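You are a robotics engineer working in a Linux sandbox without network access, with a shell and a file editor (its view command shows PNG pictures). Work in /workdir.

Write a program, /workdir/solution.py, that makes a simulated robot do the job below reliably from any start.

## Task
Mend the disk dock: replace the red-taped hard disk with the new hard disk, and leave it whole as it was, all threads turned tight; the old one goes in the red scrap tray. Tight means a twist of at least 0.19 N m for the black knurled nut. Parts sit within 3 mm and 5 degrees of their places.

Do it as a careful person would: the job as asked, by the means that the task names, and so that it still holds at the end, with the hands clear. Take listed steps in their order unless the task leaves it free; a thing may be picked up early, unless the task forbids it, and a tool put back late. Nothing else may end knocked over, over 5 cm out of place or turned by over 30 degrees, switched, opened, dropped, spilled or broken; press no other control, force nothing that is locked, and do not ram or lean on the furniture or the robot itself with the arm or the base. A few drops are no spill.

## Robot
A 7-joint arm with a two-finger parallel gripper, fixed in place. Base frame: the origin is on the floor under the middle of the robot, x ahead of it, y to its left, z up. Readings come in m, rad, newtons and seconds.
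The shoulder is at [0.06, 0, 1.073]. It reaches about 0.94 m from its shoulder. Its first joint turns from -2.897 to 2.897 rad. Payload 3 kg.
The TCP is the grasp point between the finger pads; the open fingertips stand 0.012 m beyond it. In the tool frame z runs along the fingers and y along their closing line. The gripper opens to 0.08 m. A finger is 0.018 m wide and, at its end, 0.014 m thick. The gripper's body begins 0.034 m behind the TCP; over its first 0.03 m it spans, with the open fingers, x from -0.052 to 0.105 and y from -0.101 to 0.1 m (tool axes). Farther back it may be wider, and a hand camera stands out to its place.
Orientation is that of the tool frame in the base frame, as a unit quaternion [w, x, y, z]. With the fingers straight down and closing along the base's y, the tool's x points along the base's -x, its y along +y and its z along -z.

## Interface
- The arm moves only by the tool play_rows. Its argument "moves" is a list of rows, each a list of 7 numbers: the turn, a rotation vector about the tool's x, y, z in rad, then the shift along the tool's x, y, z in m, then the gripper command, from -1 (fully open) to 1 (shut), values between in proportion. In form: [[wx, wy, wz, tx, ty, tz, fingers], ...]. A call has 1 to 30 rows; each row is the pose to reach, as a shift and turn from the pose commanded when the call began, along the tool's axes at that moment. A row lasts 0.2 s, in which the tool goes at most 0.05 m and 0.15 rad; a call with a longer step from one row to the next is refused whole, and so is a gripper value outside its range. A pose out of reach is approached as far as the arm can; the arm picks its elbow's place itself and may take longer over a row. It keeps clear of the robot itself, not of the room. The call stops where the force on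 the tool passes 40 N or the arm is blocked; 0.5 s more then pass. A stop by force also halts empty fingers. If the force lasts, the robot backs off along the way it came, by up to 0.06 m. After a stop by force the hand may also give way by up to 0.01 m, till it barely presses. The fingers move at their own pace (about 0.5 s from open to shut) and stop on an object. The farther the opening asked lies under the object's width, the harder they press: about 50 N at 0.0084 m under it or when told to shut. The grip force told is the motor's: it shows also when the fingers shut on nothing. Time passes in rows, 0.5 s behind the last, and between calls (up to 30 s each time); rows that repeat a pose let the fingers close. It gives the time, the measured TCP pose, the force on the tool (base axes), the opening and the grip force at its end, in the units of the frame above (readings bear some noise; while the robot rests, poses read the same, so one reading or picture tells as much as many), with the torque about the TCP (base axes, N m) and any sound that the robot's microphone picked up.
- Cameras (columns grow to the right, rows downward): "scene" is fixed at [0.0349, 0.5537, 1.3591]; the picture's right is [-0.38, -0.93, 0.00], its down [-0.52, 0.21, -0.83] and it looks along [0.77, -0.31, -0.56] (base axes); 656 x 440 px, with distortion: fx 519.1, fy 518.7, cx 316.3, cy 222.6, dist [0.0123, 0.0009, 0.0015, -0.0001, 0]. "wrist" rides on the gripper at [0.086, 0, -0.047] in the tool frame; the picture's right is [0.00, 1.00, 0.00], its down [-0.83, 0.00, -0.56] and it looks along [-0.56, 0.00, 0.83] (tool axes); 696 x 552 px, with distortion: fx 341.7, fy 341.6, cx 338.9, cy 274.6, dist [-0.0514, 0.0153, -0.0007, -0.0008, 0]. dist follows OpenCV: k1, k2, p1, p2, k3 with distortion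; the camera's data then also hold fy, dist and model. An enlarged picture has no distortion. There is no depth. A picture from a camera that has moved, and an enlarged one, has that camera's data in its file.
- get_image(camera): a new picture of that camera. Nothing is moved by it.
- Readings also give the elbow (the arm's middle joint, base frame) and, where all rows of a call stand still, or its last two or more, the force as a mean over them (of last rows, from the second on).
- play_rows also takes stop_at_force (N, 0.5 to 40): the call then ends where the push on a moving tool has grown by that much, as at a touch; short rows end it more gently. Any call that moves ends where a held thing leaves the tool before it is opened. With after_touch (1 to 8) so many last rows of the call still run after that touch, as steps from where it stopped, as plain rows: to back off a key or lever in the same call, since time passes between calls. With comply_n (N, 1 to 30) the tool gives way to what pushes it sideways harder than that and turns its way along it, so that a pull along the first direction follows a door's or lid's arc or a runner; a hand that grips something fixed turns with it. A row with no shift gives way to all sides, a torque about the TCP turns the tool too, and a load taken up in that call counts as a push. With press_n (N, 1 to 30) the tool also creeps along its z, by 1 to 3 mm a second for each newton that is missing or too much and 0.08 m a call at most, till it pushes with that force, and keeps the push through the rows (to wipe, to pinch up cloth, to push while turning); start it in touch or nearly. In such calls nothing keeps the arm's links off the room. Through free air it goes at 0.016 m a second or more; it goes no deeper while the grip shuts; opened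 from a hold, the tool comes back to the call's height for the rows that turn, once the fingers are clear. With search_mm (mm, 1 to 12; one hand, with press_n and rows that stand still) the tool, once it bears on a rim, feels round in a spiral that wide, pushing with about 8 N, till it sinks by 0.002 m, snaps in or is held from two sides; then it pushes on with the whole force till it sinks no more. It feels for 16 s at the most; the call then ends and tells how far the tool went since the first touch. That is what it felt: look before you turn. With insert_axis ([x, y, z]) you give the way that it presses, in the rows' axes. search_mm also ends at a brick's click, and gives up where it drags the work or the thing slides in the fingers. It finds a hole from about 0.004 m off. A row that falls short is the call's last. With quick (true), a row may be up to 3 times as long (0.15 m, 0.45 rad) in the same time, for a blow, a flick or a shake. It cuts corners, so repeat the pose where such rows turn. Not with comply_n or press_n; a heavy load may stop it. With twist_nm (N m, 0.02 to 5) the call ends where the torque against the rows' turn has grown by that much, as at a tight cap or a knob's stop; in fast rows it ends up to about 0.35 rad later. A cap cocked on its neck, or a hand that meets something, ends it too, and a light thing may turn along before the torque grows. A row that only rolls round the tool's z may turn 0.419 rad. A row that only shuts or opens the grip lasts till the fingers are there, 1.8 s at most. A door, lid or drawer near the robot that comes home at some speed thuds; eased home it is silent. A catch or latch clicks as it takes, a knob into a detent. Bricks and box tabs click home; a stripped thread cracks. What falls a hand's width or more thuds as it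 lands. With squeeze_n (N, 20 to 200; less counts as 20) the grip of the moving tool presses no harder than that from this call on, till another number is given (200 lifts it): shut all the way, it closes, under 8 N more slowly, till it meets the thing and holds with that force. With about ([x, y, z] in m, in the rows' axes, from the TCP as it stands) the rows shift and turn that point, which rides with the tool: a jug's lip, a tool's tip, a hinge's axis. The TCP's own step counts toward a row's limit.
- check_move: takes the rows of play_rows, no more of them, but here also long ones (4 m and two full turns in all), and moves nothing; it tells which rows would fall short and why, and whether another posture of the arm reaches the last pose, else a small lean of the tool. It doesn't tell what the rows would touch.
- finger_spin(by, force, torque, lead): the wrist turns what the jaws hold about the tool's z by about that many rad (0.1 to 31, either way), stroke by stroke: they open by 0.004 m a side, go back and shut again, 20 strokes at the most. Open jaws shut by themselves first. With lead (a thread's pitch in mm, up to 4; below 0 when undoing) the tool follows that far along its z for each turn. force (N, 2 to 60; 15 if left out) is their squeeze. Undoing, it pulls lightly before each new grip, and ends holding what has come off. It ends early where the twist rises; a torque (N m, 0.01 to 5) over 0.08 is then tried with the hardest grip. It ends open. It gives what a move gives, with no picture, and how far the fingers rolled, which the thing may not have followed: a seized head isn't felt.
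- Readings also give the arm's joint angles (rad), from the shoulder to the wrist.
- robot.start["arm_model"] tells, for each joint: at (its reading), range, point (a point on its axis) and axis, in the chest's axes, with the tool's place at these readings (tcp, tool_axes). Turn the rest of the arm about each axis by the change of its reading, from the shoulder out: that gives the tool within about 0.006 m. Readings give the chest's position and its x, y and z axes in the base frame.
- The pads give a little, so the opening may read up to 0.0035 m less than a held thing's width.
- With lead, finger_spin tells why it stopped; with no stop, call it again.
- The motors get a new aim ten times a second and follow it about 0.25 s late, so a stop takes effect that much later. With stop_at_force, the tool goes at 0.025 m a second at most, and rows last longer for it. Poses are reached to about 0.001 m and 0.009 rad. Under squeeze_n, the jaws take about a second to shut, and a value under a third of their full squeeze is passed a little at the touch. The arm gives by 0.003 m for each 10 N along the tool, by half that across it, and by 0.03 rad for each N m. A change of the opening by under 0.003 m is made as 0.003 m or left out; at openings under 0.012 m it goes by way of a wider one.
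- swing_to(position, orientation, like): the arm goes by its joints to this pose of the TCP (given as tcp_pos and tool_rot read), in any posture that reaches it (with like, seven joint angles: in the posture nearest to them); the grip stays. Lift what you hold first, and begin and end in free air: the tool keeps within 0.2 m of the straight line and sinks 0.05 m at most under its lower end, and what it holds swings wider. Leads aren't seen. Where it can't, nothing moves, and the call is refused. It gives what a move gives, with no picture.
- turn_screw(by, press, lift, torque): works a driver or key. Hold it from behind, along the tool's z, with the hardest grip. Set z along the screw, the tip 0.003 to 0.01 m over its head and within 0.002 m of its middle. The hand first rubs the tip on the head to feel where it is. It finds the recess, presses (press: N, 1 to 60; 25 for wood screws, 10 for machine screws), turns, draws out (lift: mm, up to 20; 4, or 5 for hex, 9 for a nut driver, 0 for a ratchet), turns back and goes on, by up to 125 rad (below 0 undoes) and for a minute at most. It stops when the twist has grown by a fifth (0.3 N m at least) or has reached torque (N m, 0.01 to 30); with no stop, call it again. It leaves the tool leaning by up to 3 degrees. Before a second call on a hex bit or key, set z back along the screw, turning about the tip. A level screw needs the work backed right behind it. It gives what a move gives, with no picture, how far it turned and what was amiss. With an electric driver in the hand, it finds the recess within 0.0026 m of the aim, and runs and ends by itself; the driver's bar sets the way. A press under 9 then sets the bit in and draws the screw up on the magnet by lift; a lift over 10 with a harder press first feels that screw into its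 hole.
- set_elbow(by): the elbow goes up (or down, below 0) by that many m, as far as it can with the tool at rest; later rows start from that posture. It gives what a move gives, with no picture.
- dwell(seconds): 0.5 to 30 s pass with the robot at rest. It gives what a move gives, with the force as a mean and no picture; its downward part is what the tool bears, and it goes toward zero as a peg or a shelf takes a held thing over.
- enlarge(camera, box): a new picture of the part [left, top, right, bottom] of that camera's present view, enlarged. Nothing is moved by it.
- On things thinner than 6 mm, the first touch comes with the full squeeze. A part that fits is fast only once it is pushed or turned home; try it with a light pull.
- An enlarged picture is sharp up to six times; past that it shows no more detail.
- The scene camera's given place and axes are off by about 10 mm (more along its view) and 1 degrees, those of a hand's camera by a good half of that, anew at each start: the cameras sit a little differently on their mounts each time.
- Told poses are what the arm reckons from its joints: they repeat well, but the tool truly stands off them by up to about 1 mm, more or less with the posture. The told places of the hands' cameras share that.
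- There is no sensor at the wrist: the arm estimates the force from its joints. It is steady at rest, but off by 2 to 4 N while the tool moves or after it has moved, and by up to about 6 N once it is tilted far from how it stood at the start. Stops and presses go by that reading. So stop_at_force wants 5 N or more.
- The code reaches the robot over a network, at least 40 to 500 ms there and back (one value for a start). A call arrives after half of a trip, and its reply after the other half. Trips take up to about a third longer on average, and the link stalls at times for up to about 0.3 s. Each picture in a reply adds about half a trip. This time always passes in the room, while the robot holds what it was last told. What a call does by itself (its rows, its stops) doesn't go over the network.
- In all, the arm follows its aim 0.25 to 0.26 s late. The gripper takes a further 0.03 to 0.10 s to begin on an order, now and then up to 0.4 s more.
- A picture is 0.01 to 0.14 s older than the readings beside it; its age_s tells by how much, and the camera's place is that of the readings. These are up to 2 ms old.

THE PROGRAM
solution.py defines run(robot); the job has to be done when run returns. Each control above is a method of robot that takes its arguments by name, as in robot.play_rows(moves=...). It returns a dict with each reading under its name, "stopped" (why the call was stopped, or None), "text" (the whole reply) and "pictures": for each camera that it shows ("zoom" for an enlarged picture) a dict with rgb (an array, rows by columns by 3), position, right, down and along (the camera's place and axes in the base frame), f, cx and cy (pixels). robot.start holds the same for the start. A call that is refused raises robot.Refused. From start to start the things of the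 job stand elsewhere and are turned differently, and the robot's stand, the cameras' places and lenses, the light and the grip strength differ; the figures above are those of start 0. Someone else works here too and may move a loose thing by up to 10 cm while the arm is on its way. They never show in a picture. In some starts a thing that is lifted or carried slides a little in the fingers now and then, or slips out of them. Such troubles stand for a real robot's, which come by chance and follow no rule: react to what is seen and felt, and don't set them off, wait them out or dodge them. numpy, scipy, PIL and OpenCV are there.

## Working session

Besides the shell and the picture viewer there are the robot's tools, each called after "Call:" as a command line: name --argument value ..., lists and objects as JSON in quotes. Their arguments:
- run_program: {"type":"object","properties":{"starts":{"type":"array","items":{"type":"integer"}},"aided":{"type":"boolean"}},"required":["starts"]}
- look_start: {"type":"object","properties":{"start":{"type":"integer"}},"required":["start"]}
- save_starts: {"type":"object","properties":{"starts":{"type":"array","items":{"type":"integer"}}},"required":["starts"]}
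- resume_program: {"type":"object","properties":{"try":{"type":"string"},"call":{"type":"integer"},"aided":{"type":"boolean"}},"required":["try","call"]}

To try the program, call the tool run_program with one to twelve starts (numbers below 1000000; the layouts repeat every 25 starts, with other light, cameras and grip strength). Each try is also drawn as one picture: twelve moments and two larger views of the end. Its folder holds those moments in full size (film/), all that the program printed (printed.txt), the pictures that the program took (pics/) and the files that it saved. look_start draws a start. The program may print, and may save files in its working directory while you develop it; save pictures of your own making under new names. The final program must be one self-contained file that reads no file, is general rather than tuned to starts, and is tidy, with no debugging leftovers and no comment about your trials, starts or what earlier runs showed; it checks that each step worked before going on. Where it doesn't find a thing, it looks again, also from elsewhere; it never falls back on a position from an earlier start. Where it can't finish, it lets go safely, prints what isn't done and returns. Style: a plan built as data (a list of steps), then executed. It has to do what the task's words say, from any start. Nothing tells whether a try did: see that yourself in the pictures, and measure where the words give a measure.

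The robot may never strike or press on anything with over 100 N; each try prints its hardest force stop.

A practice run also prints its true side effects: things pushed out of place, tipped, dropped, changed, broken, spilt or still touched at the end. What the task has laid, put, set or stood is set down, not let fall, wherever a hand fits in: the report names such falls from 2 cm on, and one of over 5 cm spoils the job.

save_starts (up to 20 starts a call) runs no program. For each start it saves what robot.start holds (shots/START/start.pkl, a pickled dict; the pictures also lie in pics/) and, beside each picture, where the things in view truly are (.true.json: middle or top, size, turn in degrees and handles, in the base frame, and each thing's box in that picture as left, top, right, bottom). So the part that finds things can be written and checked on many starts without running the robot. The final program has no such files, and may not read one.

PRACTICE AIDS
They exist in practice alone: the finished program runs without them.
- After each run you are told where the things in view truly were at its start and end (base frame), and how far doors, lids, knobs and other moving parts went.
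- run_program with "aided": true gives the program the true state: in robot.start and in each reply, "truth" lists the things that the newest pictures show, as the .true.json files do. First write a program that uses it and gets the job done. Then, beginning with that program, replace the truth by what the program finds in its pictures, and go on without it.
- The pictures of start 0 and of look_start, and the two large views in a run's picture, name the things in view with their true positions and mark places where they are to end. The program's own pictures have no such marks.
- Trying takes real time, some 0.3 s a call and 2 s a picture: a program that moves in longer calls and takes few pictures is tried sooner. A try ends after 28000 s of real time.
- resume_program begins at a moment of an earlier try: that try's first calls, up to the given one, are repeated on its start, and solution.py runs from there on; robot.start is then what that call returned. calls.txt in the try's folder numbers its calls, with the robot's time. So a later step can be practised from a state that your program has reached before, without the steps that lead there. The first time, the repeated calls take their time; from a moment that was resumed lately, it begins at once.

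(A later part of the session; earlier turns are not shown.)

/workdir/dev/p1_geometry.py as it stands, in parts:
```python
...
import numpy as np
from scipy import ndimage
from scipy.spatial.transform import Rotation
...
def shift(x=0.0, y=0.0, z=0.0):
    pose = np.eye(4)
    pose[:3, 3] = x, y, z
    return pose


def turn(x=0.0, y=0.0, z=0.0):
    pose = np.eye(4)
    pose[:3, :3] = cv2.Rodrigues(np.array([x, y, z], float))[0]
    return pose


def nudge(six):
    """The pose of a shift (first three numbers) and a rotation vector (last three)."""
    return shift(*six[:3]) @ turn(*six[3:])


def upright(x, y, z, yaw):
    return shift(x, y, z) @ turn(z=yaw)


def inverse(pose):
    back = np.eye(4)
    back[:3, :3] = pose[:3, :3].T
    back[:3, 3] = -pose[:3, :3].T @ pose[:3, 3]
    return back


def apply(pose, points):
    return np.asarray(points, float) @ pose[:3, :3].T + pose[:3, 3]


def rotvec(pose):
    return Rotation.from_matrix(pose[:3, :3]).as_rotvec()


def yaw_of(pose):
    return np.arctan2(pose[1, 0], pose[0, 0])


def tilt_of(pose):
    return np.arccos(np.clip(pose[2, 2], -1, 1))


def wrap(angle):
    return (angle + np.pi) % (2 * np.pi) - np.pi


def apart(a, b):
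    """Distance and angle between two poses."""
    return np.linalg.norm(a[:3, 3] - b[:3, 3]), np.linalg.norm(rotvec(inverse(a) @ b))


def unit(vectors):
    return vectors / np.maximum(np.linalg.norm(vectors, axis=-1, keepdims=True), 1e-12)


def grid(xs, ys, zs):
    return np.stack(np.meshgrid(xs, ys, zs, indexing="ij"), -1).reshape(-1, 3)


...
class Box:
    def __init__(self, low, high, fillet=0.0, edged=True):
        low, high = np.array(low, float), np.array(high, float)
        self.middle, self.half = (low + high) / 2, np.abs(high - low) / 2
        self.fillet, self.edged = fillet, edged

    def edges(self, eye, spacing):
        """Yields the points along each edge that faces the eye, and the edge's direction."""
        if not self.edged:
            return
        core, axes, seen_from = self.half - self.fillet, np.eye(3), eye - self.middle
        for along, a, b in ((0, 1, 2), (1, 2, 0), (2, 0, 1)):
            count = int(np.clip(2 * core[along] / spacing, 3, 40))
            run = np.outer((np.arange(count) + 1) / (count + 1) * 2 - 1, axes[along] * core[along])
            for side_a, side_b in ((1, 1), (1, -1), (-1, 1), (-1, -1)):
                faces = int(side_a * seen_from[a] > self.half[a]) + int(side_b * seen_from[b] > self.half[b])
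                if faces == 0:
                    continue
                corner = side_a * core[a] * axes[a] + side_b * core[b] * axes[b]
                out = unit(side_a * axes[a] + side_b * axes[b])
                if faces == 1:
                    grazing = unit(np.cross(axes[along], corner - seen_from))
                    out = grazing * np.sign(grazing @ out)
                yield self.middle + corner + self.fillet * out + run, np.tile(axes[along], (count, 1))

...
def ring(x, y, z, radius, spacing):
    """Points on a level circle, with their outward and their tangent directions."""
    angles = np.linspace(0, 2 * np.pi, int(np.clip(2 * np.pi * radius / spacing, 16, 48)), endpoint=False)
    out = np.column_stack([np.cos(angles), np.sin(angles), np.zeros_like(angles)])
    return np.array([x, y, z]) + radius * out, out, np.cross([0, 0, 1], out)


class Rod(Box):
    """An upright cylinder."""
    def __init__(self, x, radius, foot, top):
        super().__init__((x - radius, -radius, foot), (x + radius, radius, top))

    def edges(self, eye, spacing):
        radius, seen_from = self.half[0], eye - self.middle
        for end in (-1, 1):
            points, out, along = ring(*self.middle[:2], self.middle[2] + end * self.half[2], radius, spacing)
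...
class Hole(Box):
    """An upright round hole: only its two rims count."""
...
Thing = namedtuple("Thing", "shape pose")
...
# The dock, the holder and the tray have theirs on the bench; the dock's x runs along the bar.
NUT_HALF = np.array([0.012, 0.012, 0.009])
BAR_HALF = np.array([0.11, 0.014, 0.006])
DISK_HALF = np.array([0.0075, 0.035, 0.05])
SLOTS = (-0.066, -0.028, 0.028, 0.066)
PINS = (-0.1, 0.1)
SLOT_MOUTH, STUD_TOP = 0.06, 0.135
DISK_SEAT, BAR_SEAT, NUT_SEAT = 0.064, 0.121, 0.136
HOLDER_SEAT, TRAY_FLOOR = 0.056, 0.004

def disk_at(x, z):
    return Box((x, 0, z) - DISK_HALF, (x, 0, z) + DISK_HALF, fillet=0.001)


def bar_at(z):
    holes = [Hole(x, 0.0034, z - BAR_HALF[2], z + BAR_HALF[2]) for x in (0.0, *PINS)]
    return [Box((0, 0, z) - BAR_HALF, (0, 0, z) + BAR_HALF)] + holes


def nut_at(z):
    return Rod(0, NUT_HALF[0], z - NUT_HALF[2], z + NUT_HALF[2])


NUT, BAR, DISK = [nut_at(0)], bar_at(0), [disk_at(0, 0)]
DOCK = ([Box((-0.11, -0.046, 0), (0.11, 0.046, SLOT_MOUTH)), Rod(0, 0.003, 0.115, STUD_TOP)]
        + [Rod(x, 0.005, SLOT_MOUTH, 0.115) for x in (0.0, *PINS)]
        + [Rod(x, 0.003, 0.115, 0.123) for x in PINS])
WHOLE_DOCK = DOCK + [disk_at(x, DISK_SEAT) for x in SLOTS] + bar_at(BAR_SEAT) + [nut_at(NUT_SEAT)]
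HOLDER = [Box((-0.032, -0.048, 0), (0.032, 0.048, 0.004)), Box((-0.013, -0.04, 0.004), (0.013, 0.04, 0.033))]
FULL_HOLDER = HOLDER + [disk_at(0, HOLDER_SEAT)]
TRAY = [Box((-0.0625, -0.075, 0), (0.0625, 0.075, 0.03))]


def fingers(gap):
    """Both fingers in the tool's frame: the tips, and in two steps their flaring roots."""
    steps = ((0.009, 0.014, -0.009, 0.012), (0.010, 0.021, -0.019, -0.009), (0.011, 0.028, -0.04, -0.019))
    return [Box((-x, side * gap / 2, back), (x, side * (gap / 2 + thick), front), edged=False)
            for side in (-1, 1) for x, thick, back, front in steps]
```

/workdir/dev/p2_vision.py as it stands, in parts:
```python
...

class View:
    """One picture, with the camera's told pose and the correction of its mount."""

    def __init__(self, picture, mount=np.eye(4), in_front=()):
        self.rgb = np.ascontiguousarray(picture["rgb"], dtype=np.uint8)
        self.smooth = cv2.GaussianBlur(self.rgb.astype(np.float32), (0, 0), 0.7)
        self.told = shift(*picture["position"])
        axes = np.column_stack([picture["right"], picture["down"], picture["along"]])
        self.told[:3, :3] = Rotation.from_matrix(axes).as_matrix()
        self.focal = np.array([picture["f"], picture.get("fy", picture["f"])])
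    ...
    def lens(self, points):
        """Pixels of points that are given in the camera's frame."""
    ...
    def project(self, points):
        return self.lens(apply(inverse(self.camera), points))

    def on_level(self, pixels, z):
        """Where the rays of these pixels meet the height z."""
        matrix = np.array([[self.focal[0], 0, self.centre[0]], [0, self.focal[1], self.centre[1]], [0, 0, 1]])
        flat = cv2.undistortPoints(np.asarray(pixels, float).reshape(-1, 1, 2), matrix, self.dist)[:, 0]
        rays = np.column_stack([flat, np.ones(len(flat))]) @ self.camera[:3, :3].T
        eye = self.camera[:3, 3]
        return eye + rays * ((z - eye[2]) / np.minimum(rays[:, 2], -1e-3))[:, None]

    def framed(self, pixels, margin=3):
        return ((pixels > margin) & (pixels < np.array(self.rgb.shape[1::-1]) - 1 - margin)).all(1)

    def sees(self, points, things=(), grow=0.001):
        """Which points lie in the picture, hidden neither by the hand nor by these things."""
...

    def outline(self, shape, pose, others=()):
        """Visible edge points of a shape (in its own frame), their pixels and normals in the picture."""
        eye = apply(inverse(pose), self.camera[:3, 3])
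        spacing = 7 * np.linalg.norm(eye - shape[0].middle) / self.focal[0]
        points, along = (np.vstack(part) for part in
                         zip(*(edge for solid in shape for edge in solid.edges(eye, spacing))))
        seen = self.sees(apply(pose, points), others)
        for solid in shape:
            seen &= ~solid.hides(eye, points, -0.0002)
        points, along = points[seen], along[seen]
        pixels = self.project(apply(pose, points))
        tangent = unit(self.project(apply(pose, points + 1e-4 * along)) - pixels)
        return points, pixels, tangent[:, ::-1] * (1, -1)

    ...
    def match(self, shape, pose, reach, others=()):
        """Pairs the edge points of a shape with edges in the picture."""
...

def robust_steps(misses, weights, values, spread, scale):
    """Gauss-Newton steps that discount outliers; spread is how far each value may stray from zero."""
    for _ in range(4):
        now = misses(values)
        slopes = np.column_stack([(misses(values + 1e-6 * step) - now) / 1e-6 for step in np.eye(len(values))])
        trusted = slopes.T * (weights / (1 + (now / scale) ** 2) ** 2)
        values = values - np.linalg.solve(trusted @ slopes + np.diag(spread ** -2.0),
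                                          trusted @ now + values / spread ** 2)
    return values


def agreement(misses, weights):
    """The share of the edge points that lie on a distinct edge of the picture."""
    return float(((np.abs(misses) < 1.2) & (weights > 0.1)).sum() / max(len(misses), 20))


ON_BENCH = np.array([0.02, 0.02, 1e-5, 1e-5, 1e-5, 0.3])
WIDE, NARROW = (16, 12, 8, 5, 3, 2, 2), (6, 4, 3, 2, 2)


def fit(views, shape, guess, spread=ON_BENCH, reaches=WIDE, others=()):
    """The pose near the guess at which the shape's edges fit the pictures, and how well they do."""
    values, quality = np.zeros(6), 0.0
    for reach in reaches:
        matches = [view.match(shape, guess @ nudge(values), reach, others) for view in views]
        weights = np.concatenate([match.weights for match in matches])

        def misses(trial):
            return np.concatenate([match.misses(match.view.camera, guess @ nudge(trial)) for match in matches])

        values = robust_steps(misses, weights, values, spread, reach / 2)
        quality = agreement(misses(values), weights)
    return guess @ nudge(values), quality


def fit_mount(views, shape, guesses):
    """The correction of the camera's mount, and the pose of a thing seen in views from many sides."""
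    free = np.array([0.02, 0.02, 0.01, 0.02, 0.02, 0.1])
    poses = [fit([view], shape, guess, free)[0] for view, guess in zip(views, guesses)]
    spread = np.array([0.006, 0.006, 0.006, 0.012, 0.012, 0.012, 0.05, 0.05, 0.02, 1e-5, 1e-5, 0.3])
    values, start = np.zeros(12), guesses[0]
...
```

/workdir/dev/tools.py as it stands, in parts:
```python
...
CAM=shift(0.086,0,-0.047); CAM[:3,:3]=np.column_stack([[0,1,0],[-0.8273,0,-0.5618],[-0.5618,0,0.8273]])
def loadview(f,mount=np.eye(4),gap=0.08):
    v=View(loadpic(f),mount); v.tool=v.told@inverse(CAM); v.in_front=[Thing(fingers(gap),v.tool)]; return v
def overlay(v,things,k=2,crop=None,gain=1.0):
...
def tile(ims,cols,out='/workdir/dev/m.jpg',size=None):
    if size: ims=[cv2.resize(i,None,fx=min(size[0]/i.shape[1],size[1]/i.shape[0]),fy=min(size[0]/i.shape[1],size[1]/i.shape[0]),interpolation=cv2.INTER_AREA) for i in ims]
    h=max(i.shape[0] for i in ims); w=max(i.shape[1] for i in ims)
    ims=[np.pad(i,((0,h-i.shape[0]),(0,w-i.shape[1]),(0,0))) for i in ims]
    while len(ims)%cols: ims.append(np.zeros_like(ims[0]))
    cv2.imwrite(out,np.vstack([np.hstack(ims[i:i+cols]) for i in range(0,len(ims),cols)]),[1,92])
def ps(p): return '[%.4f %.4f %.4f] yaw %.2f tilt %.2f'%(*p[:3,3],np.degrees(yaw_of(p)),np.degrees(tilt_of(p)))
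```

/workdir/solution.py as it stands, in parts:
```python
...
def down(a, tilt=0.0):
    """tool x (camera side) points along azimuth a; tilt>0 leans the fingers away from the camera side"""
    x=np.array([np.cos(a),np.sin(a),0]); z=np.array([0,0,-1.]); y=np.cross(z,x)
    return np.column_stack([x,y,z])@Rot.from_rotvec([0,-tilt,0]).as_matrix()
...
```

```bash
cd /workdir; sed -i "s/,(7,86,'H',.045)//" /tmp/t3.py; python3 /tmp/t3.py 2>&1| tail -3;  python3 /tmp/t3.py f 2>&1| tail -3
```

```text
0.9098419540229885 0.41035525500774384
{'bx': 0.10992, 'by': 0.04603, 'bz': 0.05457, 'pr': 0.00466, 'pin': 0.00296, 'pintop': 0.12294, 'px': 0.10025, 's1': 0.06613, 's2': 0.02803, 'dz': 0.06428, 'fil': 0.00091, 'hr': 0.00363, 'hc': 0.0036, 'nr': 0.01223, 'nz': 0.1355, 'barz': 0.12056, 'hb': 0.00363, 'hx': 0.0127, 'hy': 0.04026, 'hz': 0.03337, 'hd': 0.05625, 'hbx': 0.03164, 'hby': 0.04781, 'f': 0.0, 'cx': -0.0, 'cy': -0.0, 'k1': -0.0}
[0.7388 0.2917 0.7402] yaw -97.56 tilt 0.00 [0.8053 0.0884 0.7402] yaw -74.63 tilt 0.00 [ 0.0009 -0.001  -0.0006] [ 0.0065 -0.0128 -0.0019]
0.913189046992706 0.4056348130106926
{'bx': 0.10991, 'by': 0.04606, 'bz': 0.05464, 'pr': 0.00465, 'pin': 0.00296, 'pintop': 0.12293, 'px': 0.10022, 's1': 0.06613, 's2': 0.02803, 'dz': 0.06428, 'fil': 0.0009, 'hr': 0.00362, 'hc': 0.00361, 'nr': 0.01222, 'nz': 0.13553, 'barz': 0.12058, 'hb': 0.0037, 'hx': 0.01271, 'hy': 0.04028, 'hz': 0.03342, 'hd': 0.05627, 'hbx': 0.03165, 'hby': 0.04784, 'f': -0.00029, 'cx': -0.00259, 'cy': -0.00255, 'k1': 0.00063}
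[0.7388 0.2917 0.7401] yaw -97.61 tilt 0.00 [0.8053 0.0884 0.7401] yaw -74.66 tilt 0.00 [ 0.0008 -0.0011 -0.0004] [ 0.0084 -0.0149 -0.0013]
```

```bash
cd /workdir; python3 - <<'E'
import re
s=open('dev/p1_geometry.py').read()
s=s.replace("SLOT_MOUTH, STUD_TOP = 0.06, 0.135","SLOT_MOUTH, POST_TOP, PIN_TOP, STUD_TOP = 0.0545, 0.1146, 0.123, 0.1346")
s=s.replace("0.064, 0.121, 0.136","0.0642, 0.1206, 0.1356").replace("Hole(x, 0.0034,","Hole(x, 0.0036,").replace("[0.012, 0.012, 0.009]","[0.0122, 0.0122, 0.009]")
s=s.replace("Rod(0, 0.003, 0.115, STUD_TOP)","Rod(0, 0.003, POST_TOP, STUD_TOP - 0.001)").replace("Rod(x, 0.005, SLOT_MOUTH, 0.115)","Rod(x, 0.0046, SLOT_MOUTH, POST_TOP)").replace("Rod(x, 0.003, 0.115, 0.123)","Rod(x, 0.003, POST_TOP, PIN_TOP)")
s=s.replace("HOLDER = [Box((-0.032, -0.048, 0), (0.032, 0.048, 0.004)), Box((-0.013, -0.04, 0.004), (0.013, 0.04, 0.033))]","HOLDER = [Box((-0.0317, -0.0478, 0), (0.0317, 0.0478, 0.0035)),\n          Box((-0.0127, -0.0402, 0.0035), (0.0127, 0.0402, 0.0333))]").replace("0.056, 0.004","0.0562, 0.004")
open('dev/p1_geometry.py','w').write(s)
E
cat > /tmp/t4.py <<'E'
exec(open('/workdir/dev/tools.py').read())
m,p=pickle.load(open('/tmp/m1.pkl','rb'))
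ims=[]
for f,g,c in (('runs/004_start0/pics/015_wrist.png',.08,[0,370,260,552]),('runs/008_start0/pics/156_wrist.png',.0185,[210,370,470,552]),('runs/008_start0/pics/158_wrist.png',.0,[210,370,470,552])):
    v=loadview(f,m,g); v.in_front=[]; F=fingers(g)
    for b in F: b.edged=True
    ims.append(overlay(v,[(F,v.tool)],k=3,crop=c,gain=1.6))
v=loadview('runs/005_start0/pics/045_wrist.png',m,.0238); g=v.tool@shift(0,0,0.0075)@turn(x=np.pi)
pp,q=fit([v],NUT,g,np.array([.002,.0005,.004,.02,.1,1e-5])); print(ps(inverse(v.tool)@pp),q); ims.append(overlay(v,[(NUT,pp)],k=3,crop=[210,340,470,522],gain=1.8))
tile(ims,2)
v=loadview('runs/006_start0/pics/072_wrist.png',m,.0278); g=v.tool@shift(0,0,0.008)@turn(x=np.pi)
pp,q=fit([v],BAR,g,np.array([.005,.001,.004,.01,.1,.01])); print('bar',ps(inverse(v.tool)@pp),q)
for n in (138,141,147):
  v=loadview(f'runs/007_start0/pics/{n}_wrist.png',m,.015); g=v.tool@shift(0,0,0.043)@turn(x=np.pi)@turn(z=np.pi/2)
  pp,q=fit([v],DISK,g,np.array([.001,.005,.005,.1,.01,.01])); print('disk',ps(inverse(v.tool)@pp),rotvec(inverse(g)@pp),q)
E
python3 /tmp/t4.py
```

```text
[-0.0003 -0.0000 0.0069] yaw 0.03 tilt 177.41 0.975
bar [-0.0011 0.0002 0.0080] yaw -0.42 tilt 180.00 1.0
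disk [-0.0004 0.0002 0.0420] yaw -89.89 tilt 180.00 [-0.0017  0.0021 -0.0019] 0.8070175438596491
disk [-0.0004 0.0002 0.0420] yaw -89.95 tilt 180.00 [-0.0024  0.0014 -0.0008] 0.991304347826087
disk [-0.0006 0.0004 0.0418] yaw -90.28 tilt 179.42 [-0.0139  0.0002  0.0049] 1.0
```

View /workdir/dev/m.jpg

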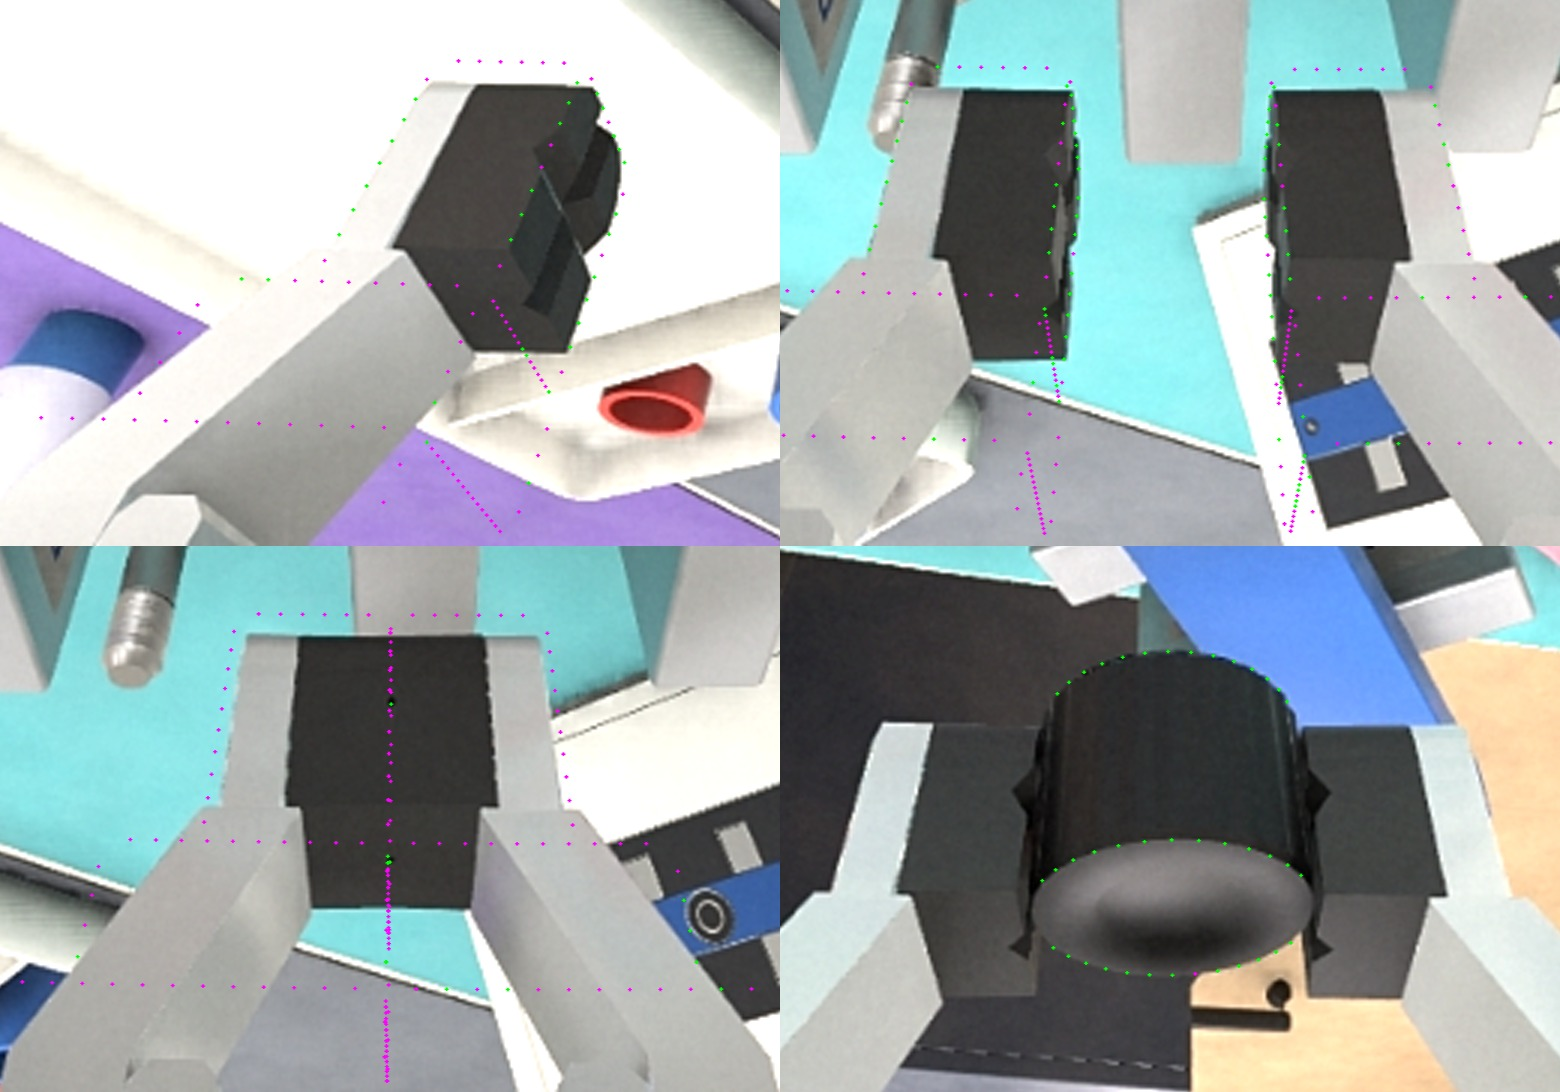

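```bash
cd /workdir
cat > /tmp/t5.py <<'E'
exec(open('/workdir/dev/tools.py').read())
H={k:[] for k in ('blue','red','pink','mat','green')}
for s in range(25):
    d=pickle.load(open(f'shots/{s}/start.pkl','rb'))
    for c in ('scene','wrist'):
        hsv=cv2.cvtColor(cv2.GaussianBlur(d['pictures'][c]['rgb'].astype('f')/255,(0,0),.7),cv2.COLOR_RGB2HSV); h,sa,v=hsv.transpose(2,0,1); h=np.where(h<30,h+360,h)
        def add(k,box,m):
            b=np.zeros_like(m); b[max(box[1],0):box[3],max(box[0],0):box[2]]=1; m=cv2.erode((m&b).astype('u1'),np.ones((3,3)))>0
            if m.sum()>30: H[k].append([np.percentile(x[m],q) for x in (h,sa,v) for q in (5,50,95)])
        for t in json.load(open(f'shots/{s}/pics/000_{c}.true.json'))['things']:
            if 'box' not in t: continue
            b=np.array(t['box'])
            if t['name'].startswith('blue hold'): add('blue',b,(h>203)&(h<250)&(sa>.3))
            if t['name']=='disk dock': add('mat',b+[-80,-80,80,80],(h>150)&(h<203)&(sa>.2)); add('red',b+[-120,-120,120,120],(h>345)&(h<378)&(sa>.58))
            if t['name']=='hard disk' and t['centre'][2]<.8: add('pink',b+[-15,-15,15,20],(h>310)&(h<370)&(sa>.15)); add('green',b,(h>80)&(h<150)&(sa>.25))
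for k,a in H.items(): a=np.array(a); print(k,len(a),'\n',a.min(0).round(2),'\n',a.max(0).round(2))
E
python3 /tmp/t5.py
cat > /tmp/t6.py <<'E'
exec(open('/workdir/dev/tools.py').read())
HAND=[Box((-.022,-.103,-.05),(.022,.103,-.034)),Box((-.033,-.103,-.13),(.033,.103,-.05)),Box((.06,-.022,-.085),(.11,.022,-.034)),Box((-.055,-.025,-.1),(-.03,.025,-.05)),Box((-.05,-.05,-.26),(.05,.05,-.13))]
ims=[]
for s in (3,6,7,4):
    d=pickle.load(open(f'shots/{s}/start.pkl','rb')); v=View(d['pictures']['scene']); t=View(d['pictures']['wrist']).told@inverse(CAM)
    F=fingers(.08)
    for b in F: b.edged=True
    ims.append(overlay(v,[(HAND+F,t)],crop='auto',gain=1.3))
tile(ims,4,size=(470,520))
E
python3 /tmp/t6.py
```

```text
blue 46 
 [210.4  215.64 216.33   0.37   0.55   0.6    0.19   0.39   0.44] 
 [217.39 218.94 223.01   0.6    0.71   0.78   0.4    0.73   0.84]
red 47 
 [358.93 359.88 361.61   0.59   0.6    0.74   0.22   0.34   0.44] 
 [363.5  364.2  365.4    0.71   0.75   0.87   0.45   0.75   0.93]
pink 44 
 [317.21 324.3  327.18   0.18   0.2    0.23   0.25   0.31   0.47] 
 [357.14 363.22 366.19   0.32   0.63   0.76   0.46   0.72   0.86]
mat 48 
 [167.79 169.77 171.55   0.25   0.34   0.36   0.12   0.37   0.4 ] 
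 [187.64 188.87 197.23   0.41   0.52   0.53   0.43   0.73   0.78]
green 10 
 [100.69 105.39 130.07   0.29   0.3    0.33   0.16   0.19   0.2 ] 
 [136.15 138.61 141.77   0.47   0.5    0.53   0.27   0.29   0.3 ]
```

View /workdir/dev/m.jpg

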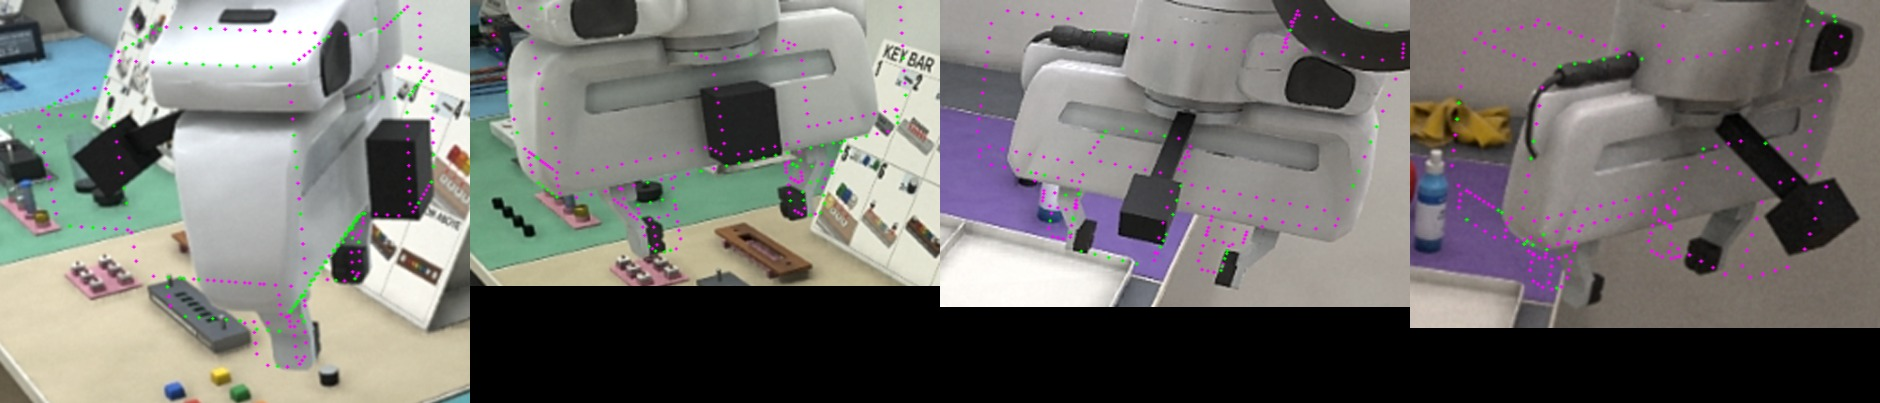

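```bash
cd /workdir; python3 - <<'E'
s=open('dev/p1_geometry.py').read()
i=s.index('def fingers(gap)')
s=s[:i]+'''HAND = [Box((-0.022, -0.103, -0.05), (0.022, 0.103, -0.034)), Box((-0.033, -0.103, -0.13), (0.033, 0.103, -0.05)),
        Box((0.06, -0.022, -0.085), (0.11, 0.022, -0.034)), Box((-0.055, -0.025, -0.1), (-0.03, 0.025, -0.055)),
        Box((-0.07, -0.07, -0.26), (0.07, 0.07, -0.125))]


def fingers(gap):
    """Both fingers in the tool's frame: the tips, and in steps their flaring roots."""
    steps = ((0.009, 0.0, 0.014, -0.007, 0.012), (0.0095, 0.007, 0.018, -0.013, -0.007),
             (0.010, 0.009, 0.024, -0.022, -0.013), (0.011, 0.012, 0.030, -0.04, -0.022))
    return [Box((-x, side * (gap / 2 + inner), back), (x, side * (gap / 2 + outer), front))
            for side in (-1, 1) for x, inner, outer, back, front in steps]


def skin(shape, spacing=0.01):
    return np.vstack([solid.skin(spacing) for solid in shape])


def clearance(points, things):
    """The least distance from these points to these things."""
    return min((solid.distance(apply(inverse(pose), points)).min() for shape, pose in things for solid in shape),
               default=1.0)


'''
s=s.replace("0.075, 0.03))]\n\n\nHAND","0.075, 0.03))]\nHAND")
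s=s.replace(", fillet=0.0, edged=True)",", fillet=0.0)").replace("self.fillet, self.edged = fillet, edged","self.fillet = fillet").replace("        if not self.edged:\n            return\n","")
open('dev/p1_geometry.py','w').write(s)
s=open('dev/p2_vision.py').read()
i=s.index('def robust_steps')
s=s[:i]+'''def robust_steps(misses, weights, values, spread, scale):
    """Gauss-Newton steps that discount outliers; spread is how far each value may stray from zero.

    Also gives the share of the edges that agree with the result, in the direction where it is least.
    """
    prior = np.diag(spread ** -2.0)
    for _ in range(4):
        now = misses(values)
        slopes = np.column_stack([(misses(values + 1e-6 * step) - now) / 1e-6 for step in np.eye(len(values))])
        trusted = slopes.T * (weights / (1 + (now / scale) ** 2) ** 2)
        values = values - np.linalg.solve(trusted @ slopes + prior, trusted @ now + prior @ values)
    agreeing = (np.abs(misses(values)) < 1.5) & (weights > 0.05)
    shares = linalg.eigvalsh((slopes.T * agreeing) @ slopes + prior, slopes.T @ slopes + prior)
    return values, min(shares[0], agreeing.sum() / max(len(agreeing), 30))


def resting(pose):
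    """The spread for a thing that can only slide and turn on a level top."""
    vertical = np.arange(3) == np.abs(pose[2, :3]).argmax()
    return np.concatenate([np.where(vertical, 1e-6, 0.02), np.where(vertical, 0.3, 1e-6)])


FREE = np.array([0.02, 0.02, 0.01, 0.02, 0.02, 0.1])
WIDE, NARROW = (16, 12, 8, 5, 3, 2, 2), (6, 4, 3, 2, 2)


def fit(views, shape, guess, spread, reaches=WIDE, others=()):
    """The pose near the guess at which the shape's edges fit the pictures, and how well they do."""
    values, quality = np.zeros(6), 0.0
    for reach in reaches:
        matches = [view.match(shape, guess @ nudge(values), reach, others) for view in views]
        weights = np.concatenate([match.weights for match in matches])

        def misses(trial):
            return np.concatenate([match.misses(match.view.camera, guess @ nudge(trial)) for match in matches])

        values, quality = robust_steps(misses, weights, values, spread, reach / 2)
    return guess @ nudge(values), quality


def fit_mount(views, shape, poses):
    """The correction of the camera's mount, and the true pose of a thing that each view has at its own."""
    spread = np.array([0.006, 0.006, 0.006, 0.012, 0.012, 0.012, 0.05, 0.05, 0.02, 1e-6, 1e-6, 0.3])
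    values, quality = np.zeros(12), 0.0
    start = upright(*poses[0][:3, 3], yaw_of(poses[0]))
    for reach, scale in ((2, 30), (5, 3), (3, 1.5), (2, 1), (2, 1)):
        matches = [view.match(shape, pose, reach) for view, pose in zip(views, poses)]
        weights = np.concatenate([match.weights for match in matches])

        def misses(trial):
            mount, pose = nudge(trial[:6]), start @ nudge(trial[6:])
            return np.concatenate([match.misses(match.view.told @ mount, pose) for match in matches])

        values, quality = robust_steps(misses, weights, values, spread, scale)
        poses = [start @ nudge(values[6:])] * len(views)
        for view in views:
            view.mount = nudge(values[:6])
    return nudge(values[:6]), poses[0], quality


'''
s=s.replace('''class View:
''','''# hue, its tolerance (degrees), least and most saturation
COLOURS = {"blue": (219, 14, 0.33, 1.0), "mat": (180, 22, 0.2, 1.0), "red": (2, 12, 0.55, 1.0),
           "pink": (341, 22, 0.16, 0.53)}


class View:
''').replace("\n\n\n# hue","\n\n# hue")
s=s.replace('''    def outline(self''','''    def coloured(self, name):
        """The mask of the pixels that have this colour."""
        hue, tolerance, least, most = COLOURS[name]
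        h, s, v = cv2.split(cv2.cvtColor(self.smooth / 255, cv2.COLOR_RGB2HSV))
        return (np.abs((h - hue + 180) % 360 - 180) < tolerance) & (s > least) & (s <= most) & (v > 0.12)

    def read(self, image, points):
        """The values of an image of this view's size at these points."""
        pixels = np.clip(np.rint(self.project(points)), 0, np.array(image.shape[1::-1]) - 1).astype(int)
        return image[pixels[:, 1], pixels[:, 0]]

    def silhouette(self, shape, pose):
        """One polygon for each solid of the shape."""
        local = [apply(inverse(self.camera) @ pose, solid.corners) for solid in shape]
        ahead = [points[points[:, 2] > 0.01] for points in local]
        return [cv2.convexHull(self.lens(points).astype(np.float32))[:, 0] for points in ahead if len(points) > 2]

    def covered(self, things):
        """The mask of the pixels that the hand or these things cover."""
        mask = np.zeros(self.rgb.shape[:2], np.uint8)
        for thing in self.in_front + list(things):
            for polygon in self.silhouette(*thing):
                cv2.fillConvexPoly(mask, np.rint(polygon).astype(np.int32), 1)
        return cv2.dilate(mask, np.ones((7, 7))) > 0

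    def outline(self''')
open('dev/p2_vision.py','w').write(s)
s=open('dev/p1_geometry.py').read()
s=s.replace("from scipy import ndimage","from scipy import linalg, ndimage")
s=s.replace("        self.fillet = fillet\n","        self.fillet = fillet\n        self.corners = self.skin(0.06)\n")
s=s.replace('''radius, top))

    def edges(self, eye, spacing):
        radius, seen_from''','''radius, top))
        self.corners = np.vstack([ring(x, 0, z, radius, 1)[0] for z in (foot, top)])

    def edges(self, eye, spacing):
        radius, seen_from''')
open('dev/p1_geometry.py','w').write(s)
E
cat > dev/p3_find.py <<'E'
def blobs(mask):
    """Yields the masks of the largest patches of a mask; patches that nearly touch count as one."""
    mask = cv2.morphologyEx(mask.astype(np.uint8), cv2.MORPH_OPEN, np.ones((3, 3)))
    _, labels, stats, _ = cv2.connectedComponentsWithStats(cv2.dilate(mask, np.ones((5, 5))))
    for label in 1 + np.argsort(-stats[1:, cv2.CC_STAT_AREA])[:12]:
        yield (labels == label) & (mask > 0)


def slide_onto(view, votes, shape, pose):
    """Slides a shape on its level to where its silhouette gathers most votes; gives pose, votes and area."""
    polygons = [polygon / 2 for polygon in view.silhouette(shape, pose)]
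    if not polygons:
        return pose, 0.0, 1.0
    corner = np.floor(np.vstack(polygons).min(0))
    size = np.minimum(np.ceil(np.vstack(polygons).max(0) - corner).astype(int) + 1, 600)
    stencil = np.zeros(size[::-1], np.uint8)
    for polygon in polygons:
        cv2.fillConvexPoly(stencil, np.rint((polygon - corner) * 8).astype(np.int32), 1, shift=3)
    play = int(size.max() // 3 + 2)
    around = cv2.warpAffine(votes, np.column_stack([np.eye(2), play - corner]), tuple(size + 2 * play))
    sums = cv2.matchTemplate(around, stencil.astype(np.float32), cv2.TM_CCORR)
    _, most, _, at = cv2.minMaxLoc(sums)
    middle = apply(pose, [shape[0].middle])
    moved = view.on_level(view.project(middle) + 2 * (np.array(at) - play), middle[0, 2])
    return shift(*(moved - middle)[0]) @ pose, 4 * most, 4.0 * stencil.sum()


def candidates(view, mask, unknown, shape, rests):
    """Poses at which the shape would explain a patch of the mask, with their scores, the best first.

    rests are the poses that the shape may have when it is at x = y = 0; unknown pixels have no say.
    """
    votes = np.where(mask, 1, np.where(unknown, 0, -1)).astype(np.float32)[::2, ::2]
    found = []
    for blob in blobs(mask):
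        pixel, size, tried = np.argwhere(blob).mean(0)[::-1], blob.sum(), []
        for rest in rests:
            x, y, _ = view.on_level([pixel], apply(rest, shape[0].middle)[2])[0]
            if np.hypot(x, y) > 1.15:
                break
            pose, _, area = slide_onto(view, votes, shape, shift(x, y) @ rest)
            if 0.15 * area < size < 2.5 * area:
                pose, gathered, area = slide_onto(view, votes, shape, pose)
                tried.append((gathered / max(area, size), pose))
        found += sorted(tried, key=lambda pair: -pair[0])[:3]
    return sorted((pair for pair in found if pair[0] > 0.15), key=lambda pair: -pair[0])


def turned_rests(z, lying=np.eye(4), count=18):
    return [upright(0, 0, z, yaw) @ lying for yaw in np.linspace(0, np.pi, count, endpoint=False)]


def facing_like(pose, model):
    """The pose or its half turn about its own z, whichever is closer to the model."""
    return pose if pose[:3, 0] @ model[:3, 0] >= 0 else pose @ turn(z=np.pi)


def board_side(views, disks, things):
    """+1 or -1: on which x face of these disks the views show the green board; 0 if they don't tell."""
    green = {}
    for side in (1, -1):
        patch = grid([side * (DISK_HALF[0] + 0.0005)], np.linspace(-0.026, 0.026, 14), (-0.0075, -0.012, -0.02))
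        points = np.vstack([apply(disk, patch) for disk in disks])
        r, g, b = np.vstack([view.read(view.smooth, points[view.sees(points, things, 0)]) for view in views]).T
        if len(g) >= 12:
            green[side] = np.mean(g - np.maximum(r, b) > 0.13 * g + 1)
    sure = [side for side in green if green[side] > 0.3 + green.get(-side, 0)]
    bare = [side for side in green if green[side] < 0.05]
    return sure[0] if sure else -bare[0] if len(bare) == len(green) == 1 else 0


class MatMap:
    """A map from above of where the pictures show bare mat."""

    CELL, CELLS = 0.005, 241

    def __init__(self, views, things, middle):
        self.origin = middle[:2] - self.CELL * (self.CELLS // 2)
        steps = self.CELL * np.arange(self.CELLS)
        self.points = grid(self.origin[0] + steps, self.origin[1] + steps, [middle[2]])
        bare, seen = np.zeros((2, len(self.points)), bool)
        for view in views:
            in_sight = view.framed(view.project(self.points)) & ~view.read(view.covered(things), self.points)
            seen |= in_sight
            bare |= in_sight & view.read(view.coloured("mat"), self.points)
        self.bare = ndimage.binary_closing(ndimage.binary_opening(self.square(bare), iterations=2))
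        labels, _ = ndimage.label(self.bare | (self.distance_to(things) < 0.02))
        self.bare &= labels == labels[self.CELLS // 2, self.CELLS // 2]
        whole = np.zeros(self.bare.shape, np.uint8)
        if self.bare.any():
            cv2.fillConvexPoly(whole, cv2.convexHull(np.argwhere(self.bare)[:, ::-1].astype(np.int32)), 1)
        self.whole = whole > 0
        taken = ndimage.binary_erosion(self.whole, iterations=3) & self.square(seen) & ~self.bare
        self.strange = ndimage.binary_opening(taken & (self.distance_to(things) > 0.02), iterations=2)

    def square(self, values):
        return values.reshape(self.CELLS, self.CELLS)

    def distance_to(self, things):
        """For each cell, how far away the nearest of these things stands."""
        under = np.zeros((self.CELLS, self.CELLS), np.uint8)
        for shape, pose in things:
            corners = apply(pose, np.vstack([solid.corners for solid in shape]))
            cells = np.rint((corners[:, :2] - self.origin) / self.CELL).astype(np.int32)
            cv2.fillConvexPoly(under, cv2.convexHull(cells[:, ::-1].copy()), 1)
        return self.distance_from(under > 0)

    def distance_from(self, cells):
        return ndimage.distance_transform_edt(~cells) * self.CELL if cells.any() else np.ones(cells.shape)

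    def read(self, values, points):
        cells = np.clip(np.rint((points[..., :2] - self.origin) / self.CELL), 0, self.CELLS - 1).astype(int)
        return values[cells[..., 0], cells[..., 1]]


E
cat > dev/p4_arm.py <<'E'
# ---------------------------------------------------------------------------------------------
# The arm
# ---------------------------------------------------------------------------------------------

SHOULDER = np.array([0.06, 0.0, 1.073])
STRETCH = 0.71                      # the most that is asked of the arm, from shoulder to wrist
WRIST_BACK, WRIST_ASIDE = 0.207, 0.088
ROLL_MIDDLE, ROLL_PLAY = -0.785, 2.55
CAMERA = shift(0.086, 0, -0.047) @ turn(y=-0.5966) @ turn(z=np.pi / 2)
DOWN = turn(x=np.pi)
FULLY_OPEN = 0.08


class Trouble(Exception):
    """A step did not work."""


def pointing_down(position, heading, lean=0.0):
    """A tool pose with the camera's side towards the heading; the fingers lean away from that side."""
    return upright(*position, heading) @ DOWN @ turn(y=-lean)


def raised(pose, by):
    return shift(z=by) @ pose


def bearing(position):
    return np.arctan2(position[1] - SHOULDER[1], position[0] - SHOULDER[0])


def posture(tool):
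    """How far the arm is stretched at this tool pose, and its last joint's angle from mid-range."""
    local = apply(inverse(tool), SHOULDER) + (0, 0, WRIST_BACK)
    stretch = np.hypot(np.hypot(local[0], local[1]) - WRIST_ASIDE, local[2])
    return stretch, wrap(-np.arctan2(local[1], local[0]) - ROLL_MIDDLE)


def reachable(tool):
    stretch, roll = posture(tool)
    return stretch <= STRETCH and abs(roll) <= ROLL_PLAY


def drawn_in(tool):
    """The pose, brought towards the shoulder as far as the arm's length demands."""
    inward = unit((SHOULDER - tool[:3, 3]) * (1, 1, 0))
    for _ in range(200):
        if posture(tool)[0] <= STRETCH:
            break
        tool = shift(*0.003 * inward) @ tool
    return tool


def swing_and_heading(tool):
    """An orientation as a swing of the fingers from straight down and a heading."""
    axis = np.cross((0, 0, -1), tool[:3, 2])
    swing = unit(axis) * np.arctan2(np.linalg.norm(axis), -tool[2, 2])
    return swing, yaw_of(turn(*-swing) @ tool)


class Arm:
    """Moves the tool between poses, all in the frame in which the hand camera's place is told."""

    def __init__(self, robot):
        self.robot = robot
        self.mount, self.offset = np.eye(4), np.zeros(3)
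        self.opening, self.held_width = robot.start["finger_gap"], None
        self.reading = self.tool = None
        self.note(robot.start)
        self.view(robot.start["pictures"]["wrist"])

    @property
    def gap(self):
        return self.reading["finger_gap"]

    @property
    def force(self):
        return np.array(self.reading.get("mean force", self.reading["ft_force"]), float)

    def note(self, reading):
        """Takes in the reply of a move; tells why it stopped, if it did."""
        self.reading = reading
        w, x, y, z = reading["tool_rot"]
        self.tool = shift(*(reading["tcp_pos"] + self.offset))
        self.tool[:3, :3] = Rotation.from_quat([x, y, z, w]).as_matrix()
        return reading["stopped"] or ""

    def view(self, picture):
        view = View(picture, self.mount)
        self.tool = view.told @ inverse(CAMERA)
        self.offset = self.tool[:3, 3] - self.reading["tcp_pos"]
        view.in_front = [Thing(fingers(self.gap), self.tool)]
        return view

    def look(self):
        return self.view(self.robot.get_image(camera="wrist")["pictures"]["wrist"])

    def has_lost_hold(self):
        return self.held_width is not None and self.gap < self.held_width - 0.005

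    def play(self, poses, **options):
        steps = [inverse(self.tool) @ pose for pose in poses]
        rows = [[*map(float, rotvec(step)), *map(float, step[:3, 3]), float(1 - 2 * self.opening / FULLY_OPEN)]
                for step in steps]
        stopped = self.note(self.robot.play_rows(moves=rows, **options))
        if self.has_lost_hold():
            raise Trouble("it slipped out of the fingers")
        return stopped

    def path(self, target, pace):
        """Poses on the straight way to the target, turning the way round that the last joint allows."""
        (swing, heading), (end_swing, end_heading) = swing_and_heading(self.tool), swing_and_heading(target)
        here, there = self.tool[:3, 3], target[:3, 3]
        roll = self.reading["joint angles"][6] - ROLL_MIDDLE
        expected = wrap(bearing(there) - bearing(here)) - (posture(target)[1] - roll)
        spin = expected + wrap(end_heading - heading - expected)
        turning = abs(spin) + np.linalg.norm(end_swing - swing)
        count = int(max(np.linalg.norm(there - here) / pace, turning / 0.14)) + 1
        return [shift(*(here + share * (there - here))) @ turn(*(swing + share * (end_swing - swing)))
                @ turn(z=heading + share * spin) @ DOWN for share in np.arange(1, count + 1) / count]

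    def move(self, target, pace=0.035):
        """Goes straight through free air, and makes sure that it has arrived."""
        for _ in range(8):
            poses = self.path(target, pace)
            stopped = self.play(poses[:20])
            if stopped:
                raise Trouble(f"the arm was {stopped}")
            distance, angle = apart(self.tool, target)
            if len(poses) <= 20 and distance < 0.004 and angle < 0.03:
                return
        raise Trouble("the arm does not reach where it should")

    def feel(self, target, force, pace=0.005):
        """Goes straight till the target or a touch; tells how far short it has stayed."""
        poses = self.path(target, max(pace, apart(self.tool, target)[0] / 25))
        self.play(poses, stop_at_force=force)
        return apart(self.tool, target)[0]

    def open(self, gap):
        self.opening, self.held_width = gap, None
        self.play([self.tool] * 2)

    def shut(self, squeeze=200):
        self.opening = 0.0
        self.play([self.tool] * 3, squeeze_n=squeeze)


E
cat > dev/p5_job.py <<'E'
# ---------------------------------------------------------------------------------------------
# The bench: what stands where, and how the hand gets to it
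# ---------------------------------------------------------------------------------------------

BENCH_GUESS = 0.74                  # only to begin the search; the calibration measures the height
TRAVEL_HEIGHT = 0.165               # over the bench, clear of all that stands on the mat
GOOD_FIT = 0.45
PARTS = {"nut": NUT, "bar": BAR, "old disk": DISK, "new disk": DISK}
NUT_GRIP = shift(z=0.005) @ DOWN
BAR_GRIPS = [turn(z=yaw) @ shift(z=0.008) @ DOWN for yaw in (0, np.pi)]
EDGE_GRIPS = [turn(z=yaw) @ shift(z=0.043) @ DOWN for yaw in (0, np.pi)]
# The fingers take the faces off the middle, where they pass the stud; they lean to reach farther.
FACE_GRIPS = [turn(z=yaw) @ shift(0.021, 0, 0.04) @ DOWN @ turn(y=-lean)
              for lean in np.arange(0, 1.05, 0.1) for yaw in (-np.pi / 2, np.pi / 2)]
# roll from mid-range, lean, distance, and how far aside the camera stands
CALIBRATION_VIEWS = ((0.8, 0.0, 0.24, 0.08), (0.8, 0.3, 0.2, 0.0), (0.8, 0.0, 0.24, -0.08), (2.1, 0.0, 0.2, 0.0),
                     (0.8, -0.3, 0.2, 0.0), (-1.8, 0.0, 0.2, 0.0), (-0.6, 0.0, 0.2, 0.0))


class Bench:
    def __init__(self, robot):
        self.robot, self.arm = robot, Arm(robot)
        self.level = BENCH_GUESS
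        self.poses = {}                                 # of the things that stand by themselves
        self.where = {"nut": "dock", "bar": "dock", "old disk": "dock", "new disk": "holder"}
        self.slot = self.mat = None
        self.held = self.in_hand = None                 # the part in the hand, its pose in the tool's frame
        self.disk_home = self.nut_tight = False

    # What is known

    def seat(self, part):
        """A part's place in the dock."""
        x, z = {"nut": (0, NUT_SEAT), "bar": (0, BAR_SEAT)}.get(part, (self.slot, DISK_SEAT))
        return self.poses["dock"] @ shift(x, 0, z)

    def pose(self, name):
        where = self.where.get(name)
        if where == "dock":
            return self.seat(name)
        if where == "holder":
            return raised(self.poses["holder"], HOLDER_SEAT)
        return self.arm.tool @ self.in_hand if where == "hand" else self.poses[name]

    def shape(self, name):
        """A thing's shape, with the parts that sit in it now."""
        if name == "dock":
            docked = {part for part in PARTS if self.where[part] == "dock"}
            filled = [x for x in SLOTS if x != self.slot or docked & {"old disk", "new disk"}]
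            return (DOCK + [disk_at(x, DISK_SEAT) for x in filled]
                    + bar_at(BAR_SEAT) * ("bar" in docked) + [nut_at(NUT_SEAT)] * ("nut" in docked))
        if name == "holder":
            return FULL_HOLDER if self.where["new disk"] == "holder" else HOLDER
        return TRAY if name == "tray" else PARTS[name]

    def things(self, *but):
        return [Thing(self.shape(name), pose) for name, pose in self.poses.items() if name not in but]

    def hand_points(self, gap, loaded=True):
        points = skin(HAND + fingers(gap))
        return np.vstack([points, apply(self.in_hand, skin(PARTS[self.held]))]) if self.held and loaded else points

    # Getting about

    def aloft(self, tool):
        """The pose, raised till the hand and its load are over everything."""
        lowest = apply(tool, self.hand_points(self.arm.gap))[:, 2].min()
        return raised(tool, max(0.0, self.level + TRAVEL_HEIGHT - lowest))

    def rise(self):
        top = drawn_in(self.aloft(self.arm.tool))
        if top[2, 3] > self.arm.tool[2, 3] + 0.002:
            self.arm.move(top)

    def travel(self, target):
        """Goes up, across and down to the target."""
        offset = target[:2, 3] - self.arm.tool[:2, 3]
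        if np.linalg.norm(offset) > 0.006 or apart(self.arm.tool, target)[1] > 0.06:
            self.rise()
            over = self.aloft(target)
            sag = max(self.aloft(pose)[2, 3] - pose[2, 3] for pose in self.arm.path(over, 0.03))
            if sag > 0.006:
                self.arm.move(drawn_in(raised(self.arm.tool, sag)))
                over = raised(over, sag)
            if apart(over, target)[0] > 0.002:
                self.arm.move(drawn_in(over))
        self.arm.move(target)

    def look(self):
        view = self.arm.look()
        if self.held:
            self.measure_hold(view)
            view.in_front.append(Thing(PARTS[self.held], self.pose(self.held)))
        return view

    def look_at(self, point, heading, distance, lean=0.0, aside=0.0):
        """Takes a picture of a point, from the side to which the heading points."""
        tool = pointing_down(point, heading, lean)
        tool = shift(*(point - apply(tool @ CAMERA, (aside, 0, distance)))) @ tool
        self.travel(drawn_in(self.aloft(tool)))
        return self.look()

    def overview(self, point, swing=0.0, distance=0.45):
        return self.look_at(np.array([*point[:2], self.level]), bearing(point) + np.pi + swing, distance, -0.2)

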